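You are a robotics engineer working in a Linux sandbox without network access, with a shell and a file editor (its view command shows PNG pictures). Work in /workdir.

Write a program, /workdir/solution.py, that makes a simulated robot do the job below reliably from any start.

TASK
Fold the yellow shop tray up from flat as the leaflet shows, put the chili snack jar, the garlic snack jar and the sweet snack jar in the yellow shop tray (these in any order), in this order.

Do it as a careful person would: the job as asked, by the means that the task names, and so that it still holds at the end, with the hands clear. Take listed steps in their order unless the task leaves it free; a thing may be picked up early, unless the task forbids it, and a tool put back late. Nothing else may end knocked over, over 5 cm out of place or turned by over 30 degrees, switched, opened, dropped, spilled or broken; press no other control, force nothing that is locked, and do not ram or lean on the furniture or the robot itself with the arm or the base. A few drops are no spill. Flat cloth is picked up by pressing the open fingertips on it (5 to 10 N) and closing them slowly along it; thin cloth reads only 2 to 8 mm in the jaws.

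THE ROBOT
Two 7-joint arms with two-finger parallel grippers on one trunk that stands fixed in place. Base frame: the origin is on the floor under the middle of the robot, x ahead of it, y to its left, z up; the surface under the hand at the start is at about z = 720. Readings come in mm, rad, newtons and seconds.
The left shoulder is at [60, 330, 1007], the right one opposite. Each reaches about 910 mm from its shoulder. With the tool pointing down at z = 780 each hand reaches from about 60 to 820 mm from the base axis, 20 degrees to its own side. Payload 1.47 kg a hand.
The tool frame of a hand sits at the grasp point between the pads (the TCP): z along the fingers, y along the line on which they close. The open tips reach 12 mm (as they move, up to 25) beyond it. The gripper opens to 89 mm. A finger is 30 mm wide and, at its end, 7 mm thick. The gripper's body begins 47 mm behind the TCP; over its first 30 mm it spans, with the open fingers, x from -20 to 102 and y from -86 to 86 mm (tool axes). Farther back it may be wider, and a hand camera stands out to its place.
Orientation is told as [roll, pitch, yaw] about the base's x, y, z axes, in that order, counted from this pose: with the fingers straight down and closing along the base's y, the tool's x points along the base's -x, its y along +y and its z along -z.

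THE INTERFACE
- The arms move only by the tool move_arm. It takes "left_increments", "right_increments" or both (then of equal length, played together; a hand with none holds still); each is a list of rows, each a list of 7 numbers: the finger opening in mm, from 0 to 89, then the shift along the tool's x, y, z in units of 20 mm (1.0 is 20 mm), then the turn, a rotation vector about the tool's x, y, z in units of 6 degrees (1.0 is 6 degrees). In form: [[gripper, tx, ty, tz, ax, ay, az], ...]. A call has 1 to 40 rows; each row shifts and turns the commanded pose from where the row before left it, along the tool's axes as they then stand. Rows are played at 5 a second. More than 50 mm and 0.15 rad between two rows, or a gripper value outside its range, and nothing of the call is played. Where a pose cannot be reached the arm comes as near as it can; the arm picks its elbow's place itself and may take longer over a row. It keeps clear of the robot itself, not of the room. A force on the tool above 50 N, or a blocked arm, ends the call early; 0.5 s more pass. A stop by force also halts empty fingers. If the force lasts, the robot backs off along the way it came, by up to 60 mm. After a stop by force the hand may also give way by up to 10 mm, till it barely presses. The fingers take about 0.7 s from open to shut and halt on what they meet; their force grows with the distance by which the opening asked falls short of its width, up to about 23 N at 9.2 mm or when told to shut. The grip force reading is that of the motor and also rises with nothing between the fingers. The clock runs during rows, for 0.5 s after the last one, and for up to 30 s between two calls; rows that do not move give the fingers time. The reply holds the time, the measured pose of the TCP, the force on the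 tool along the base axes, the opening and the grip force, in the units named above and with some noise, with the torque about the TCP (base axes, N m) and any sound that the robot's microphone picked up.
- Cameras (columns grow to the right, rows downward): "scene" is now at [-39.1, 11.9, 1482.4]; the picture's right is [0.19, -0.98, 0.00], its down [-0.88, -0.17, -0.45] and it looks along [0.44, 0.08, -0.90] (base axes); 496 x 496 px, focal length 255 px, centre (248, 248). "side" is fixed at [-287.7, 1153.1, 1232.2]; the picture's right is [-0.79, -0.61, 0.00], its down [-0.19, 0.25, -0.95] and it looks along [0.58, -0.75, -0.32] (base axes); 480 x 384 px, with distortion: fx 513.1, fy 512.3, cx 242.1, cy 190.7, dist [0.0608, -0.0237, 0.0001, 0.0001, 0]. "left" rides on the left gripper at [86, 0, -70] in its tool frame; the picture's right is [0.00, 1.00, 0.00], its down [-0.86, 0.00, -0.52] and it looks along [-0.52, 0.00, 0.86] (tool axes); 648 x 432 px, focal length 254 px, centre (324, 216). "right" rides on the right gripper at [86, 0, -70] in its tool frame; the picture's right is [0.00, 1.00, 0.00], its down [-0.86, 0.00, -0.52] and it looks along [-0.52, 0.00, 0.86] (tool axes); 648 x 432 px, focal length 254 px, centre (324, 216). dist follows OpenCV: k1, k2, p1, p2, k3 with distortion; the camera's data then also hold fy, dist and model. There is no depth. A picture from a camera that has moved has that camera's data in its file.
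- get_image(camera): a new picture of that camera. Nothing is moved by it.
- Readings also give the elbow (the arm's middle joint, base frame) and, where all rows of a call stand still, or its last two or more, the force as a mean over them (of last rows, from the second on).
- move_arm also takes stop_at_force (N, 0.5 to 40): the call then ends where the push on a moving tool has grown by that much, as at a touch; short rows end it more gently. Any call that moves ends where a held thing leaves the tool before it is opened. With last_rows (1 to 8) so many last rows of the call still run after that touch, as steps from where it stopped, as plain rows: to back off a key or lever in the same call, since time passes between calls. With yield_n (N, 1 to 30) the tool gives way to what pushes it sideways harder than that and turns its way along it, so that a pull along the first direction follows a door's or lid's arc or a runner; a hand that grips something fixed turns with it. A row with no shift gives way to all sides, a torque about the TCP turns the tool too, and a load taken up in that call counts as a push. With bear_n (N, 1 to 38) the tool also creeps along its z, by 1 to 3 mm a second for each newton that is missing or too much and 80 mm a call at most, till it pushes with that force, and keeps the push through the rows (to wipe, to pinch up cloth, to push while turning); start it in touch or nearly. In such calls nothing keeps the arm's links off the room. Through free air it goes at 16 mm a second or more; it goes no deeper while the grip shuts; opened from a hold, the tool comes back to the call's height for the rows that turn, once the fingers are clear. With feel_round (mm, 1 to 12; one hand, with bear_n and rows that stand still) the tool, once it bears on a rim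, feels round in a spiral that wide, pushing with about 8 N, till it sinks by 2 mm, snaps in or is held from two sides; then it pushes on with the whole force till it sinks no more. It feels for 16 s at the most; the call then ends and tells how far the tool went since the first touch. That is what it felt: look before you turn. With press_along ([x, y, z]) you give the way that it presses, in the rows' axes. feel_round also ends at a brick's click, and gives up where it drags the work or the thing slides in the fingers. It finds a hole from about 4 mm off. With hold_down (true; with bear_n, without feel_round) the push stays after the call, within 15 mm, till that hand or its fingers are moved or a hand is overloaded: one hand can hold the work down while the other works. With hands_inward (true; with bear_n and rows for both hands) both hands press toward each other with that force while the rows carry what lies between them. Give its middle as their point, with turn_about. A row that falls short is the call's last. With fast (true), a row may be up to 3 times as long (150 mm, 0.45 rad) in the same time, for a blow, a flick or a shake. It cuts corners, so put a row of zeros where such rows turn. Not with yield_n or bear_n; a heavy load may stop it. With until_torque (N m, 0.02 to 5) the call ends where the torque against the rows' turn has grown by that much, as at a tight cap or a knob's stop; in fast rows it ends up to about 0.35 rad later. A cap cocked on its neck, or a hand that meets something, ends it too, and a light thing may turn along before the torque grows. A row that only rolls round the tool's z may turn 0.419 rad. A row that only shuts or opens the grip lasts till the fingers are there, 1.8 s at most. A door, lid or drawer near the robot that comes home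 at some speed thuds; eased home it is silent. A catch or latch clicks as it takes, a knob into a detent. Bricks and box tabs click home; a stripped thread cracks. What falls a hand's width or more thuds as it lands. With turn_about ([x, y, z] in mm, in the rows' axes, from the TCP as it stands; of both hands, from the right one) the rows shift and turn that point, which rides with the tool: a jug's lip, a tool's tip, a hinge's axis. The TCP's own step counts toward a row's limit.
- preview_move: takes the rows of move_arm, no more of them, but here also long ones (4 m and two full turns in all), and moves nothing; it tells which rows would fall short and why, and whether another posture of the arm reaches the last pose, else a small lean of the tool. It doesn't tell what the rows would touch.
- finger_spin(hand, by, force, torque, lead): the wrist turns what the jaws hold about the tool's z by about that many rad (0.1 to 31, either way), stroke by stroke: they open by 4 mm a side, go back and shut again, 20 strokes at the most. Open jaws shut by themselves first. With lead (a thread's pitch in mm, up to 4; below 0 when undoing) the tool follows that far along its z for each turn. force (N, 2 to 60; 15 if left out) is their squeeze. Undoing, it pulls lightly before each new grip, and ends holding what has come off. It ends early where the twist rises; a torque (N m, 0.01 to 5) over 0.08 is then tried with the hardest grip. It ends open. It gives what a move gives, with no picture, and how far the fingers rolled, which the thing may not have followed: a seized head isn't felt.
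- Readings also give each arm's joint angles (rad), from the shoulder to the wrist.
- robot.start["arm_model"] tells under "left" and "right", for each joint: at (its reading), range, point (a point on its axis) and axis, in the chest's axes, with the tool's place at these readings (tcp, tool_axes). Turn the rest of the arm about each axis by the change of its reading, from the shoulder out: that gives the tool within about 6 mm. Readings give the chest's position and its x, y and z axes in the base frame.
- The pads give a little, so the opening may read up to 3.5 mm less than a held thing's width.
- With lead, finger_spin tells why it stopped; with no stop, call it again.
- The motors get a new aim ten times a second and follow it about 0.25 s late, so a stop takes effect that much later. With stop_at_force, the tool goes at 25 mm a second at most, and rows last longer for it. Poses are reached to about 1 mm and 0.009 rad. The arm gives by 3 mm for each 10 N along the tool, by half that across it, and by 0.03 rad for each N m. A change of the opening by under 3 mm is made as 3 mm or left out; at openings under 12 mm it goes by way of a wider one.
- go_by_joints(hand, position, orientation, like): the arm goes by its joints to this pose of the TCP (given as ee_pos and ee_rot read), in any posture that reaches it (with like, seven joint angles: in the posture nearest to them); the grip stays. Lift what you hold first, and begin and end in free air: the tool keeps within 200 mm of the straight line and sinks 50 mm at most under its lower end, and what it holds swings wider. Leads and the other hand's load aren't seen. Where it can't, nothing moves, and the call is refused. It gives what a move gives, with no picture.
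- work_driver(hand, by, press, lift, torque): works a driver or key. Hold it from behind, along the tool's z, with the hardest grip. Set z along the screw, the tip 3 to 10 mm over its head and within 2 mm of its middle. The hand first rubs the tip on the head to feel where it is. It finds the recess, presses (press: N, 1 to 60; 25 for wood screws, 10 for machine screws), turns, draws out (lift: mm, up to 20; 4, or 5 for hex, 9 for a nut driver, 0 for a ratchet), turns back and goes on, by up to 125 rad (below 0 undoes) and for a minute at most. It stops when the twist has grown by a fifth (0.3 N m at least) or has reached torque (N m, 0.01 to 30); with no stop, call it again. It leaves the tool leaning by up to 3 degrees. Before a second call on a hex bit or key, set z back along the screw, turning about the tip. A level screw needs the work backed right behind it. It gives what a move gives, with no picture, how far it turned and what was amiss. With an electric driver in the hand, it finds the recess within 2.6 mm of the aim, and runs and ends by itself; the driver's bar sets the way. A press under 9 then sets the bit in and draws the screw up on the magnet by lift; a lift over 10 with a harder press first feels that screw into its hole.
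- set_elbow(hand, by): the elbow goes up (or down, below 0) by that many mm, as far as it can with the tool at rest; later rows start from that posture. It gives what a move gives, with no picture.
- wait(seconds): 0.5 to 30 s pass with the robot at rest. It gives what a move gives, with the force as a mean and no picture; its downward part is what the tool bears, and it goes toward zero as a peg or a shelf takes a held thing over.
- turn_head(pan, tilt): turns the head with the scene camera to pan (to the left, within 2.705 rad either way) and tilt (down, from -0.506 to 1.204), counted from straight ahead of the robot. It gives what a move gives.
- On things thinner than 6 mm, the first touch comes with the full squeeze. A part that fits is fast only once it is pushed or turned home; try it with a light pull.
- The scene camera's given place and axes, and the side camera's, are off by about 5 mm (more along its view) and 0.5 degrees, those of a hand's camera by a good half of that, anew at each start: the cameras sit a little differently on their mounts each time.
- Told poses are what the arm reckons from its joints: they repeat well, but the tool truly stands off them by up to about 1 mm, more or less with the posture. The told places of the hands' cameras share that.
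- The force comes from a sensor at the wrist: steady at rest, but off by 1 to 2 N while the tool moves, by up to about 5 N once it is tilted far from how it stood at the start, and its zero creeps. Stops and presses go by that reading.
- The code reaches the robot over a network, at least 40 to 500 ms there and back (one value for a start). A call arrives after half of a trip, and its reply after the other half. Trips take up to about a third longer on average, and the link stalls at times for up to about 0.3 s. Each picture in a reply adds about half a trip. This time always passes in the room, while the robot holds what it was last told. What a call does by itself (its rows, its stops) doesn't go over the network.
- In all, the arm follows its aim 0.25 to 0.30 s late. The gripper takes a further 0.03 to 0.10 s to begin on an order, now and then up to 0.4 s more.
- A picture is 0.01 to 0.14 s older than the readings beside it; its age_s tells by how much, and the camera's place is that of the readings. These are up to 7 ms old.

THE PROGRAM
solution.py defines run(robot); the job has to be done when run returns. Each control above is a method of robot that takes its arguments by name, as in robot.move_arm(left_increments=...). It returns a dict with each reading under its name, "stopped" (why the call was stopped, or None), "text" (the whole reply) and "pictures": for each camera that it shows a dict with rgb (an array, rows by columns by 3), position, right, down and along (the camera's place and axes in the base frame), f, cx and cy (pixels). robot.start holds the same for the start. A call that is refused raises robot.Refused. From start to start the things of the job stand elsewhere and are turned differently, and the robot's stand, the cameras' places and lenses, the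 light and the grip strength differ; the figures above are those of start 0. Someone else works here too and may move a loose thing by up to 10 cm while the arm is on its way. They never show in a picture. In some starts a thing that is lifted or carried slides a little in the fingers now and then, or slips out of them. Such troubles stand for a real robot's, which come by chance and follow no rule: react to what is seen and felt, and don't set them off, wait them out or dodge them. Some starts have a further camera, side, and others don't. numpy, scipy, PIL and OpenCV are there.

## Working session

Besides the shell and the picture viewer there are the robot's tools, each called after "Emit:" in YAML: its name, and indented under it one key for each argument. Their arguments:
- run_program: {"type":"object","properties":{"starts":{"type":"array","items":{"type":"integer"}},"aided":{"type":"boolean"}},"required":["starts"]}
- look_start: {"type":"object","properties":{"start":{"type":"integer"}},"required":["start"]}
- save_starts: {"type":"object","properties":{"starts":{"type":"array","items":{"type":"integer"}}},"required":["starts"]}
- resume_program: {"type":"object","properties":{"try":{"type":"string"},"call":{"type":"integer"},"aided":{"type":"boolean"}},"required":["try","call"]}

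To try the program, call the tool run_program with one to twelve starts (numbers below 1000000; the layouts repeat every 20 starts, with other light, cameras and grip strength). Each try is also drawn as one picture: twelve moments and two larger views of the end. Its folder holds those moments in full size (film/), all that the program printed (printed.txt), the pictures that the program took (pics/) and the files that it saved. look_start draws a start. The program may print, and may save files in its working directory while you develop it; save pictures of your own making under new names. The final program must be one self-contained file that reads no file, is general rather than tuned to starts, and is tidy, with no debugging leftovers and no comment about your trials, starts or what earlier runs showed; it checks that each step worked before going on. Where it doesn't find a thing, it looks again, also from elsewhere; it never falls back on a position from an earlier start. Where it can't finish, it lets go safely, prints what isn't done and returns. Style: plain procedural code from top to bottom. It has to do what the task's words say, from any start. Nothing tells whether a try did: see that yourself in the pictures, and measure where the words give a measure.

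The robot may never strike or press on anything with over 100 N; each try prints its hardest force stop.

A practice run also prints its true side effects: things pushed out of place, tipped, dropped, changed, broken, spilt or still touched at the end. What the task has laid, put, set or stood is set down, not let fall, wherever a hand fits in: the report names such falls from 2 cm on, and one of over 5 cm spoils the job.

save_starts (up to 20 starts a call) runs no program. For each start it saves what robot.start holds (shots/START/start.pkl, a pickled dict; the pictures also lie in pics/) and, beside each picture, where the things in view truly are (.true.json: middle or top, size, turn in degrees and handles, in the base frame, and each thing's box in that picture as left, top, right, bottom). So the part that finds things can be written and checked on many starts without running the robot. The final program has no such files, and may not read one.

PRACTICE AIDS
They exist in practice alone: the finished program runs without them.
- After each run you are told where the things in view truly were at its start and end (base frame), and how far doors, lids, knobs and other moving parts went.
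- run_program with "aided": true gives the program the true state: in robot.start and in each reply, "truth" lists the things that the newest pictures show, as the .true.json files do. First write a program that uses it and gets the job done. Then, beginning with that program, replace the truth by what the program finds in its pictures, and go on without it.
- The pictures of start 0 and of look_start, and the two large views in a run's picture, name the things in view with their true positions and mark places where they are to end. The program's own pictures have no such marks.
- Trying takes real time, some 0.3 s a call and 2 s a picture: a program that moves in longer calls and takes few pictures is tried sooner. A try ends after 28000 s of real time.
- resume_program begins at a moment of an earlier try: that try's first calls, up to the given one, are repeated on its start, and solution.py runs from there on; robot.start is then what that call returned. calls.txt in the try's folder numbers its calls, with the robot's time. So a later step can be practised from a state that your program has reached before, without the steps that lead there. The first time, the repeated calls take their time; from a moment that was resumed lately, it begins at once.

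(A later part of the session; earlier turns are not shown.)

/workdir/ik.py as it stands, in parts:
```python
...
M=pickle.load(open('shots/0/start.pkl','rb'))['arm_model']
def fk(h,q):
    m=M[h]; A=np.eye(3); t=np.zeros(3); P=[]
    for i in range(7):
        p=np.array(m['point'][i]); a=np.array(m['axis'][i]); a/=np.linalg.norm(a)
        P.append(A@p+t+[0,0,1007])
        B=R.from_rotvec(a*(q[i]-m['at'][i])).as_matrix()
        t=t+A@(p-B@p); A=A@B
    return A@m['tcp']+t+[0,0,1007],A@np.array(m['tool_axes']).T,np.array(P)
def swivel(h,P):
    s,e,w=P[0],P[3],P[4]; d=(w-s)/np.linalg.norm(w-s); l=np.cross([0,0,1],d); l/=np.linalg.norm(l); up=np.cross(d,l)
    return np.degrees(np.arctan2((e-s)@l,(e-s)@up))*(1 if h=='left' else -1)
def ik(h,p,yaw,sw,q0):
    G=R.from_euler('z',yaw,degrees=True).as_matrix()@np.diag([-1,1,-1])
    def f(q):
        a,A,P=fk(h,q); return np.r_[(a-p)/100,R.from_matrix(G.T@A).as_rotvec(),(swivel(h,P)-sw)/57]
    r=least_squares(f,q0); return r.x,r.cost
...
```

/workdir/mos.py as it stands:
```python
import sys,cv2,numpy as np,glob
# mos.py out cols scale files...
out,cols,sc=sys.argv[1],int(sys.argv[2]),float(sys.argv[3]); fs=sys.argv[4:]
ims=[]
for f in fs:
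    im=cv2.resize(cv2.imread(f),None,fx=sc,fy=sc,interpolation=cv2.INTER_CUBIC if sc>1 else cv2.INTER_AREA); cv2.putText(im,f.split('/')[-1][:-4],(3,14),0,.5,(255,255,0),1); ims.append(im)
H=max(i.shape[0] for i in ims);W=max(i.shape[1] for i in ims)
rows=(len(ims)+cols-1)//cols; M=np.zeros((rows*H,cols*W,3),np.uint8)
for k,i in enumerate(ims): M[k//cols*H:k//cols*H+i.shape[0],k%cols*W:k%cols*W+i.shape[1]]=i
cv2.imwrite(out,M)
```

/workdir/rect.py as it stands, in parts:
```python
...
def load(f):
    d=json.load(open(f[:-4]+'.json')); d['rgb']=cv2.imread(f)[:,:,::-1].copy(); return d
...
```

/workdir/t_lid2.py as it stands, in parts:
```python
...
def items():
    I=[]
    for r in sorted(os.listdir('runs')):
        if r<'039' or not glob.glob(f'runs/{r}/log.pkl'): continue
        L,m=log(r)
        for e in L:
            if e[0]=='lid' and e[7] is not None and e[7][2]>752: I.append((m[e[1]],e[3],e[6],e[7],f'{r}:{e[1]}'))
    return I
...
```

```bash
cd /workdir && cat > sw.py <<'E'
import pickle,re,glob,collections,sys
for f in sorted(glob.glob(f'runs/{sys.argv[1]}*/trace.txt')):
    S=collections.OrderedDict()
    for l in open(f):
        if l.startswith('   m'):
            ph=l.split()[3].split('>')[0]
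            for h,s in re.findall(r' ([lr]) \[[^g]*g\d+ s(-?\d+)',l): S.setdefault(h,{}).setdefault(ph,[]).append(int(s))
    for h in S: print(f[5:16],h,' '.join('%s %d..%d'%(k.split('_')[-1][:5],min(v),max(v)) for k,v in S[h].items() if k!='let_go'))
E
python3 sw.py '04[24]' | sort -k2,2 -s; python3 - <<'E'
from ik import *
print(M['right']['range'],M['right']['axis'][0])
for h,yaw,q0,pts in (('left',90,[1.6,-.6,-1.6,2.3,-.75,1,-1],[(275,345),(330,380),(370,280),(370,220),(450,300),(520,380)]),('right',-70,[0.2,0.5,0.8,1.9,-.45,.95,-1],[(290,-140),(330,-214),(430,-240),(370,-520),(478,-50),(478,170)])):
  for p in pts:
    print(h,p,end=' ')
    q=q0
    for sw in (50,35,20,5):
        q,c=ik(h,[*p,735 if h=='left' else 860],yaw,sw,q); print(sw,q[:4],end=' ')
    print()
E
```

```text
042_start0/ l surve 64..64 room 38..52 calib 15..40 wall 18..44 ears 28..42 up 27..35 brace 15..39
042_start11 l surve 43..43 room -7..17 calib 0..15 wall 6..53 ears 35..53 up 21..40 brace 20..46 hold 26..45 flap 44..69 end 33..53 stati 42..42 tray 44..44
042_start18 l surve 13..13 room -4..5 calib -9..4 wall -19..42 ears -13..26 up -13..19 brace 7..26 hold 14..25 flap 32..56 end 11..40 stati 27..27 tray 26..45
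042_start7/ l surve 20..20 room -16..-5 calib -11..-2 wall -10..52 ears 32..43 up 19..39 brace 18..37 hold 23..39 flap 37..58 end 37..46 stati 39..39 tray -35..47
044_start20 l surve 60..60 room 28..46 calib 15..36 wall 31..56 ears 43..56 up 42..45 end 21..60 hold 27..48 flap 51..73 stati 49..50 tray 44..73
044_start23 l surve 27..27 room -21..-3 calib -13..3 wall -8..54 ears 27..39 up 33..36 end 12..42 hold 16..34 flap 30..55 stati 32..32 tray 53..53
044_start24 l surve 20..20 room -8..-1 calib -1..1 wall -1..50 ears 29..37 up 30..34 end 6..44 hold -10..-5 flap 33..57 stati 33..33 tray -9..54
044_start26 l surve 20..20 room -4..0 calib -1..0 wall 0..51 ears 28..37 up 31..34 end 7..44 hold 13..35 flap 32..57 stati 31..31 tray 32..54
044_start28 l surve 48..48 room -14..12 calib -6..5 wall -5..50 ears 30..37 up 31..35 end 9..46 hold 13..34 flap 35..59 stati 34..35 tray -7..54
044_start29 l surve 59..59 room 29..44 calib 10..32 wall -11..50 ears 30..36 up 31..33 end -12..46 hold 5..26 flap 35..59 stati 33..33 tray 37..69
044_start31 l surve 49..49 room -7..21
044_start32 l surve 43..43 room -20..25 calib -57..-14 wall -29..45 ears 26..35 up 26..28 end 3..46 hold 12..29 flap 35..59 stati 32..32 tray 39..69
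042_start0/ r surve 15..15 calib -21..5 wall 4..31 ears 21..32 up 30..31 flap 8..21 end 21..32
042_start11 r surve 29..29 calib -22..-2 wall -2..30 ears 15..29 up 26..31 flap 3..14 end 17..29 hold 18..31 stati 18..18 tray 0..17
042_start18 r surve 42..42 calib -8..0 wall -16..5 ears -1..7 up 4..14 flap -3..4 end 3..11 hold -1..14 stati -2..-2 tray -1..20
042_start7/ r surve 53..53 calib 2..36 wall 12..34 ears 21..29 up 26..28 flap 9..21 end 19..29 hold 23..28 stati 21..21 tray -22..25
044_start20 r surve 19..19 room 18..18 calib -25..4 wall 4..35 ears 25..34 up 33..34 flap 11..25 end 23..34 hold 27..35 stati 26..26 tray -11..25
044_start23 r surve 51..51 room 66..66 calib 27..71 wall 4..70 ears 11..28 up 23..26 flap 6..15 end 15..27 hold 15..27 stati 14..14 tray 25..77
044_start24 r surve 48..48 room 56..56 calib -69..-26 wall -25..28 ears 19..30 up 27..29 flap 8..20 end 19..30 hold 21..30 stati 21..21 tray -36..52
044_start26 r surve 51..51 room 61..61 calib 32..75 wall 10..75 ears 17..30 up 26..28 flap 8..19 end 18..30 hold 20..30 stati 19..20 tray -37..58
044_start28 r surve 58..58 room 64..64 calib 5..37 wall 13..34 ears 21..30 up 28..29 flap 9..20 end 19..31 hold 23..31 stati 22..23 tray -27..40
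044_start29 r surve 14..14 room 21..21 calib -36..-1 wall -2..28 ears 20..29 up 26..27 flap 8..19 end 22..29 hold 22..29 stati 21..21 tray -21..34
044_start31 r surve 16..16 room 27..27
044_start32 r surve 14..14 room 17..17 calib -28..2 wall 2..31 ears 21..32 up 30..32 flap 10..22 end 21..33 hold 24..33 stati 24..24 tray -12..27
[[-3.05433, 3.05433], [-2.02458, 2.05949], [-3.05433, 3.05433], [-0.05236, 3.15905], [-3.05433, 3.05433], [-1.65806, 3.10669], [-3.05433, 3.05433]] [0.0, 0.0, 1.0]
left (275, 345) 50 [ 1.02 -0.86 -1.59  3.  ] 35 [ 1.01 -0.6  -1.52  3.01] 20 [ 0.9  -0.35 -1.35  3.04] 5 [ 0.27 -0.18 -0.5   3.12] 
left (330, 380) 50 [ 1.19 -0.87 -1.69  2.81] 35 [ 1.23 -0.61 -1.71  2.82] 20 [ 1.29 -0.35 -1.73  2.86] 5 [ 1.32 -0.09 -1.61  2.92] 
left (370, 280) 50 [ 1.69 -0.89 -1.75  2.68] 35 [ 1.76 -0.63 -1.82  2.7 ] 20 [ 1.91 -0.37 -1.94  2.73] 5 [ 2.48 -0.13 -2.4   2.79] 
left (370, 220) 50 [ 1.92 -0.89 -1.78  2.63] 35 [ 2.   -0.64 -1.86  2.65] 20 [ 2.18 -0.39 -2.01  2.69] 5 [ 2.81 -0.15 -2.54  2.74] 
left (450, 300) 50 [ 1.86 -0.92 -1.86  2.42] 35 [ 1.98 -0.68 -2.    2.44] 20 [ 2.22 -0.45 -2.24  2.48] 5 [ 2.85 -0.27 -2.81  2.53] 
left (520, 380) 50 [ 1.88 -0.97 -1.96  2.17] 35 [ 2.03 -0.75 -2.15  2.19] 20 [ 2.29 -0.55 -2.43  2.23] 5 [ 2.8  -0.42 -2.93  2.27] 
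right (290, -140) 50 [-1.33  0.91  2.03  2.72] 35 [-1.52  0.7   2.18  2.74] 20 [-1.81  0.53  2.47  2.77] 5 [-2.27  0.44  2.95  2.79] 
right (330, -214) 50 [-1.64  0.92  2.04  2.73] 35 [-1.83  0.71  2.2   2.76] 20 [-2.12  0.54  2.49  2.79] 5 [-2.57  0.45  2.96  2.8 ] 
right (430, -240) 50 [-1.43  0.84  1.76  2.44] 35 [-1.51  0.6   1.79  2.47] 20 [-1.68  0.35  1.93  2.5 ] 5 [-2.33  0.15  2.57  2.52] 
right (370, -520) 50 [-2.29  0.85  1.81  2.5 ] 35 [-2.4   0.61  1.87  2.53] 20 [-2.62  0.38  2.07  2.56] 5 [-3.27  0.2   2.72  2.58] 
right (478, -50) 50 [-0.59  0.86  1.42  1.99] 35 [-0.52  0.63  1.25  2.02] 20 [-0.32  0.41  0.98  2.05] 5 [0.26 0.26 0.34 2.06] 
right (478, 170) 50 [0.26 1.03 1.08 1.25] 35 [0.37 0.9  0.81 1.27] 20 [0.55 0.79 0.49 1.29] 5 [0.79 0.73 0.13 1.3 ] 
```

```bash
cd /workdir && python3 mos.py v/a.png 2 1.6 start0/pics/000_side.png $(ls runs/044_start20/pics/*scene.png | tail -1); cat $(ls runs/044_start20/pics/*scene.json | tail -1) | head -c 600; ls runs/044_start20/pics/*scene* | tail -3
```

```text
{"position": [-30.7, 7.1, 1489.9], "right": [0.0994, -0.995, 0.0], "down": [-0.837, -0.0836, -0.5408], "along": [0.5381, 0.0538, -0.8412], "f": 203.1, "cx": 248.0, "cy": 248.0, "age_s": 0.028}runs/044_start20/pics/257_scene.png
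runs/044_start20/pics/317_scene.json
runs/044_start20/pics/317_scene.png
```

View /workdir/v/a.png

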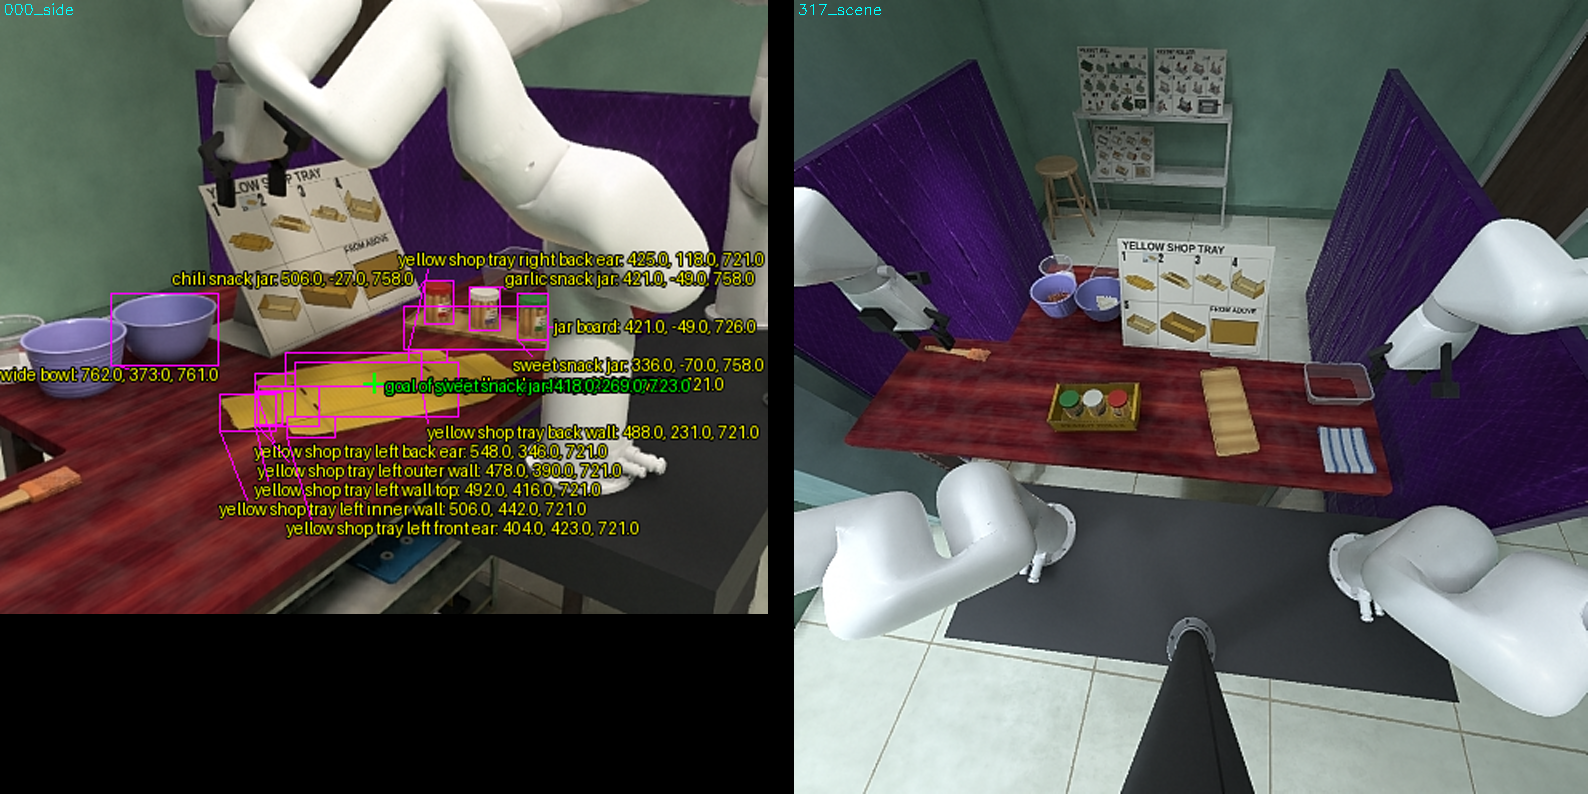

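```bash
cd /workdir && cat > t_ik.py <<'E'
from ik import *
def jac(h,q):
    a,A,_=fk(h,q); J=[]
    for i in range(7):
        d=q.copy(); d[i]+=1e-5; b,B,_=fk(h,d); J.append(np.r_[(b-a)/1000,R.from_matrix(B@A.T).as_rotvec()]/1e-5)
    return a,A,np.array(J).T
def track(h,q,p,dyaw,n=40):
    q=np.array(q,float); a0,A0,_=fk(h,q); lo=9
    for t in np.linspace(0,1,n)[1:]:
        for _ in range(2):
            a,A,J=jac(h,q); G=R.from_euler('z',dyaw*t,degrees=True).as_matrix()@A0
            e=np.r_[(a0+(p-a0)*t-a)/1000,R.from_matrix(G@A.T).as_rotvec()]; q+=J.T@np.linalg.solve(J@J.T+1e-5*np.eye(6),e)
        lo=min(lo,abs(q[1]))
    return q,lo
if __name__=='__main__':
  for s in range(0,20,2):
    d=pickle.load(open(f'shots/{s}/start.pkl','rb'))
    for h,sg in (('left',1),('right',-1)):
        q0=d[h+'_joint angles']; p=np.array([370,363*sg,990.]); q,_=track(h,q0,p,0,12)
        g,c=ik(h,p,0,38,[1.6*sg,-.6*sg,-1.6*sg,2.3,-.75*sg,1,q[6]])
        T=np.array([fk(h,q+(g-q)*t)[0]-p for t in np.linspace(0,1,11)])
        print(s,h,np.array(d[h+'_ee_pos']).round(),q,'sw %.0f'%swivel(h,fk(h,q)[2]),g,T.min(0).round(),T.max(0).round())
E
python3 t_ik.py
```

```text
0 left [ 566.  354. 1010.] [ 1.22 -1.13 -0.89  2.42 -0.78  1.63 -2.47] sw 69 [ 0.79 -0.78 -0.7   2.46 -0.48  1.35 -2.78] [-4. -0. -0.] [-0.  1.  8.]
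0 right [454. -88. 996.] [ 0.22 -0.59 -0.27  2.49 -0.16  1.23 -3.09] sw 12 [-2.36  0.78  2.44  2.46 -0.48  1.35 -2.78] [ -66.  -37. -170.] [-0. 32.  0.]
2 left [ 406.  222. 1062.] [ 0.84 -0.81 -0.73  2.46 -0.52  1.38 -2.74] sw 42 [ 0.79 -0.78 -0.7   2.46 -0.48  1.35 -2.78] [-0. -0. -0.] [-0.  0.  0.]
2 right [457. -77. 963.] [ 0.23 -0.59 -0.28  2.49 -0.17  1.23 -3.09] sw 13 [-2.36  0.78  2.44  2.46 -0.48  1.35 -2.78] [ -66.  -38. -171.] [-0. 32.  0.]
4 left [ 461.  215. 1035.] [ 0.92 -0.86 -0.78  2.45 -0.57  1.41 -2.69] sw 46 [ 0.79 -0.78 -0.7   2.46 -0.48  1.35 -2.78] [-0. -0. -0.] [-0.  0.  1.]
4 right [ 445. -126. 1059.] [ 0.55 -0.67 -0.54  2.48 -0.34  1.28 -2.92] sw 26 [-2.36  0.78  2.44  2.46 -0.48  1.35 -2.78] [ -64.  -48. -169.] [ 0. 27. -0.]
6 left [ 418.  199. 1047.] [ 0.48 -0.65 -0.48  2.48 -0.3   1.27 -2.96] sw 23 [ 0.79 -0.78 -0.7   2.46 -0.48  1.35 -2.78] [-1. -0. -0.] [-0.  0.  3.]
6 right [ 588. -285.  975.] [-2.07  0.99  2.29  2.43 -0.68  1.51 -2.58] sw 57 [-2.36  0.78  2.44  2.46 -0.48  1.35 -2.78] [-2. -0.  0.] [0. 0. 4.]
8 left [456. 270. 991.] [ 1.   -0.92 -0.82  2.44 -0.63  1.46 -2.63] sw 52 [ 0.79 -0.78 -0.7   2.46 -0.48  1.35 -2.78] [-1. -0. -0.] [-0.  0.  2.]
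8 right [ 454.  -89. 1000.] [ 0.22 -0.59 -0.27  2.49 -0.16  1.23 -3.09] sw 12 [-2.36  0.78  2.44  2.46 -0.48  1.35 -2.78] [ -66.  -37. -171.] [-0. 32. -0.]
10 left [481. 232. 961.] [ 1.04 -0.96 -0.84  2.44 -0.66  1.48 -2.6 ] sw 55 [ 0.79 -0.78 -0.7   2.46 -0.48  1.35 -2.78] [-1. -0. -0.] [-0.  0.  3.]
10 right [ 424. -185. 1057.] [ 1.05 -0.97 -0.84  2.44 -0.67  1.49 -2.59] sw 56 [-2.36  0.78  2.44  2.46 -0.48  1.35 -2.78] [ -54.  -63. -154.] [-0. 19. 47.]
12 left [ 433.  290. 1033.] [ 0.39 -0.62 -0.41  2.48 -0.25  1.25 -3.01] sw 19 [ 0.79 -0.78 -0.7   2.46 -0.48  1.35 -2.78] [-2. -0. -0.] [-0.  0.  5.]
12 right [ 532. -128.  958.] [-0.48 -0.6   0.31  2.49  0.18  1.23 -3.42] sw -14 [-2.36  0.78  2.44  2.46 -0.48  1.35 -2.78] [ -69.  -21. -160.] [-0. 33.  0.]
14 left [ 404.  225. 1047.] [ 0.48 -0.65 -0.48  2.48 -0.3   1.27 -2.96] sw 23 [ 0.79 -0.78 -0.7   2.46 -0.48  1.35 -2.78] [-1. -0. -0.] [-0.  0.  3.]
14 right [ 566. -180.  972.] [-1.95  1.09  2.26  2.42 -0.76  1.6  -2.49] sw 66 [-2.36  0.78  2.44  2.46 -0.48  1.35 -2.78] [-3. -0. -0.] [0. 0. 7.]
16 left [461. 284. 974.] [ 0.98 -0.91 -0.81  2.44 -0.61  1.45 -2.65] sw 51 [ 0.79 -0.78 -0.7   2.46 -0.48  1.35 -2.78] [-1. -0. -0.] [-0.  0.  2.]
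16 right [ 446. -124. 1024.] [ 0.49 -0.65 -0.48  2.48 -0.3   1.27 -2.96] sw 23 [-2.36  0.78  2.44  2.46 -0.48  1.35 -2.78] [ -65.  -46. -170.] [-0. 29. -0.]
18 left [561. 170. 960.] [-0.14 -0.57  0.03  2.49  0.01  1.22 -3.26] sw -1 [ 0.79 -0.78 -0.7   2.46 -0.48  1.35 -2.78] [-7. -0. -0.] [-0.  2. 19.]
18 right [ 482. -246.  989.] [ 0.92 -0.86 -0.78  2.45 -0.57  1.42 -2.69] sw 46 [-2.36  0.78  2.44  2.46 -0.48  1.35 -2.78] [ -55.  -61. -159.] [-0. 20. 25.]
```

```bash
cd /workdir && cat > t_ik2.py <<'E'
from t_ik import *
def seq(h,q,L,fix=None):
    q=np.array(q,float); out=''
    for p,dy,*f in L:
        q,lo=track(h,q,np.array(p,float),dy,14); out+=' | %.1f %.1f %.1f q7 %.1f sw%.0f lo%.2f'%(*q[:3],q[6],swivel(h,fk(h,q)[2]),lo)
        if f:
            A=fk(h,q)[1]; yaw=np.degrees(np.arctan2(-A[0,1],A[1,1])); q,c=ik(h,np.array(p,float),yaw,f[0],q); out+='*'
    print(h,out)
seq('right',[-0.19,0.29,0.89,2.12,-0.3,0.87,-2.32],[((446,-35,890),0),((370,-524,990),0),((428,-239,850),-20),((490,-50,865),-65),((475,168,865),0)])
for (tx,ty) in ((370,296),(370,90),(513,212),(513,100),(450,230)):
    jy=ty-345; print(tx,ty)
    for h,sg in (('left',1),('right',-1)):
        park=(440,jy+640 if h=='left' else jy-300,970); y0=182 if h=='left' else -178
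        q,c=ik(h,np.array(park,float),0,40,[-1.6,.6,1.6,2.3,-.75,1,-2.6])
        if h=='left': seq(h,q,[(park,0),((tx-60,ty+150,820),92,35),((tx-60,ty+150,735),0),((tx,ty+165,735),0),((tx-40,ty+140,855),90,35),((tx,ty+243,740),-90),((tx,ty+105,790),180),((tx+40,ty+140,855),-90,35),(park,0),((tx-30,jy,850),-160),((tx,ty+59,800),70),(park,0)])
        else: seq(h,q,[(park,0),((tx-40,ty-140,855),0,30),((tx,ty-243,740),-90),((tx-40,ty-140,855),90,30),(park,0),((tx-60,jy,850),-15),((tx-60,jy,780),0),((tx,ty,800),-75),(park,0)])
E
python3 t_ik2.py
```

```text
right  | -0.2 0.2 0.9 q7 -2.4 sw11 lo0.24 | -0.7 -0.4 0.2 q7 -3.8 sw-4 lo0.06 | -0.6 -0.2 0.8 q7 -2.7 sw-6 lo0.15 | -0.2 0.4 0.8 q7 -0.9 sw16 lo0.01 | 0.4 0.8 0.7 q7 -0.6 sw29 lo0.41
370 296
left  | -2.1 0.6 1.7 q7 -3.3 sw40 lo0.61 | -2.8 0.6 2.3 q7 -1.5 sw24 lo0.55* | -2.1 0.2 1.4 q7 -1.4 sw13 lo0.23 | -1.6 0.4 1.1 q7 -1.3 sw19 lo0.24 | -2.8 0.6 2.4 q7 0.0 sw24 lo0.21* | -2.0 0.8 1.3 q7 -1.3 sw42 lo0.60 | -2.4 0.2 2.1 q7 1.7 sw12 lo0.24 | -2.1 0.6 1.9 q7 0.3 sw33 lo0.26* | -2.1 0.6 1.7 q7 -0.1 sw42 lo0.62 | -0.3 0.6 1.3 q7 -1.3 sw33 lo0.52 | -2.0 0.6 1.8 q7 -1.0 sw35 lo0.45 | -2.0 0.7 1.8 q7 -1.6 sw48 lo0.66
right  | -2.0 0.7 2.1 q7 -2.7 sw40 lo0.67 | -1.4 -0.5 2.4 q7 -2.4 sw-21 lo0.05* | -2.8 -0.6 3.7 q7 -0.3 sw16 lo0.55 | -2.9 -0.6 4.1 q7 -1.7 sw30 lo0.55* | -4.9 -0.9 5.2 q7 -2.5 sw54 lo0.19 | -4.3 -0.3 5.1 q7 -1.8 sw15 lo0.28 | -4.2 0.2 5.1 q7 -2.3 sw-11 lo0.04 | -4.8 1.2 5.4 q7 -0.8 sw-45 lo0.29 | -4.0 0.4 3.9 q7 -1.9 sw-18 lo0.38
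370 90
left  | -2.0 0.7 2.1 q7 -2.8 sw40 lo0.67 | -2.3 0.5 2.6 q7 -0.9 sw15 lo0.49* | -1.4 0.2 1.5 q7 -0.7 sw12 lo0.20 | -1.0 0.3 1.1 q7 -0.7 sw16 lo0.20 | -2.2 0.6 2.5 q7 0.7 sw22 lo0.19* | -1.6 0.8 1.4 q7 -0.7 sw45 lo0.71 | -1.5 0.2 1.8 q7 2.3 sw12 lo0.22 | -1.5 0.7 1.8 q7 0.9 sw41 lo0.26* | -1.9 0.8 2.0 q7 0.5 sw51 lo0.63 | 0.5 1.1 1.2 q7 -1.2 sw57 lo0.67 | -1.1 0.7 1.6 q7 -0.3 sw38 lo0.66 | -1.8 0.9 2.0 q7 -1.0 sw60 lo0.68
right  | -2.1 0.6 1.8 q7 -3.2 sw40 lo0.62 | -1.7 0.1 2.5 q7 -2.3 sw4 lo0.11* | -0.5 0.3 0.9 q7 -0.6 sw13 lo0.25 | -0.9 0.5 1.8 q7 -1.9 sw27 lo0.23* | -1.9 1.1 1.9 q7 -2.9 sw71 lo0.59 | -1.9 1.0 2.1 q7 -1.9 sw51 lo0.99 | -1.8 0.8 1.8 q7 -1.8 sw44 lo0.79 | 0.1 0.6 0.9 q7 -0.2 sw28 lo0.42 | -2.0 0.8 1.8 q7 -1.5 sw55 lo0.22
513 212
left  | -2.1 0.6 1.9 q7 -3.1 sw40 lo0.63 | -2.0 -0.0 1.9 q7 -1.7 sw-2 lo0.03* | -1.3 0.7 1.1 q7 -0.9 sw34 lo0.60 | -1.2 0.8 1.1 q7 -0.9 sw38 lo0.68 | -1.7 0.2 1.6 q7 0.2 sw14 lo0.23* | -1.4 1.0 1.2 q7 -1.0 sw53 lo0.62 | -1.0 0.5 1.1 q7 2.1 sw26 lo0.52 | -1.2 0.8 1.4 q7 0.6 sw44 lo0.53* | -2.1 0.7 1.9 q7 0.1 sw42 lo0.54 | 0.1 1.0 1.2 q7 -1.4 sw53 lo0.59 | -1.1 0.7 1.2 q7 -0.8 sw35 lo0.65 | -2.1 0.7 1.9 q7 -1.4 sw46 lo0.57
right  | -2.1 0.7 2.0 q7 -2.9 sw40 lo0.66 | -1.7 -0.7 2.3 q7 -2.7 sw-29 lo0.07* | -3.0 -0.7 3.6 q7 -0.7 sw17 lo0.64 | -3.1 -0.7 4.0 q7 -2.0 sw30 lo0.64* | -4.1 0.3 3.8 q7 -3.6 sw-14 lo0.10 | -4.9 0.1 5.4 q7 -2.5 sw-6 lo0.10 | -5.0 0.3 5.5 q7 -2.7 sw-14 lo0.14 | -5.1 1.2 5.6 q7 -0.9 sw-38 lo0.39 | -4.1 0.3 3.8 q7 -2.0 sw-13 lo0.24
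513 100
left  | -2.0 0.7 2.1 q7 -2.8 sw40 lo0.67 | -1.9 -0.1 2.1 q7 -1.4 sw-3 lo0.02* | -1.0 0.7 1.1 q7 -0.6 sw35 lo0.60 | -0.9 0.8 1.0 q7 -0.7 sw38 lo0.69 | -1.3 0.2 1.5 q7 0.5 sw13 lo0.23* | -1.2 1.0 1.2 q7 -0.8 sw53 lo0.62 | -0.7 0.6 1.0 q7 2.4 sw27 lo0.56 | -1.0 0.8 1.4 q7 0.8 sw45 lo0.57* | -2.0 0.7 2.1 q7 0.4 sw44 lo0.51 | 0.6 1.3 1.1 q7 -1.6 sw58 lo0.56 | -0.7 0.7 1.2 q7 -0.6 sw39 lo0.74 | -1.9 0.8 2.0 q7 -1.1 sw51 lo0.61
right  | -2.1 0.6 1.8 q7 -3.2 sw40 lo0.62 | -1.6 -0.5 2.1 q7 -2.9 sw-23 lo0.07* | -3.4 -0.6 3.8 q7 -0.8 sw19 lo0.54 | -3.6 -0.6 4.3 q7 -2.1 sw30 lo0.54* | -5.2 -0.8 5.0 q7 -3.1 sw50 lo0.37 | -4.6 -0.4 4.8 q7 -2.3 sw22 lo0.38 | -4.2 -0.4 4.3 q7 -2.2 sw22 lo0.36 | -2.9 -0.8 3.8 q7 -0.5 sw28 lo0.42 | -4.2 0.1 3.6 q7 -2.1 sw-4 lo0.04
450 230
left  | -2.1 0.6 1.9 q7 -3.1 sw40 lo0.63 | -2.4 0.3 2.2 q7 -1.4 sw13 lo0.29* | -1.5 0.5 1.2 q7 -0.9 sw27 lo0.50 | -1.4 0.6 1.1 q7 -1.0 sw32 lo0.52 | -2.2 0.4 2.1 q7 0.3 sw21 lo0.32* | -1.6 0.9 1.3 q7 -1.1 sw50 lo0.62 | -1.3 0.3 1.3 q7 2.0 sw18 lo0.32 | -1.5 0.7 1.6 q7 0.5 sw41 lo0.34* | -2.1 0.7 1.9 q7 0.1 sw47 lo0.59 | -0.0 0.9 1.3 q7 -1.3 sw51 lo0.68 | -1.4 0.6 1.5 q7 -0.8 sw36 lo0.63 | -2.0 0.8 1.9 q7 -1.4 sw52 lo0.64
right  | -2.1 0.7 2.1 q7 -2.9 sw40 lo0.66 | -1.5 -0.5 2.3 q7 -2.6 sw-22 lo0.04* | -3.0 -0.6 3.7 q7 -0.5 sw17 lo0.57 | -3.1 -0.6 4.1 q7 -1.9 sw30 lo0.57* | -5.1 -0.8 5.2 q7 -2.8 sw49 lo0.20 | -4.5 -0.2 5.1 q7 -2.1 sw11 lo0.19 | -4.6 0.3 5.2 q7 -2.6 sw-14 lo0.00 | -4.9 1.1 5.4 q7 -0.9 sw-44 lo0.34 | -4.2 0.4 3.9 q7 -2.0 sw-17 lo0.37
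```

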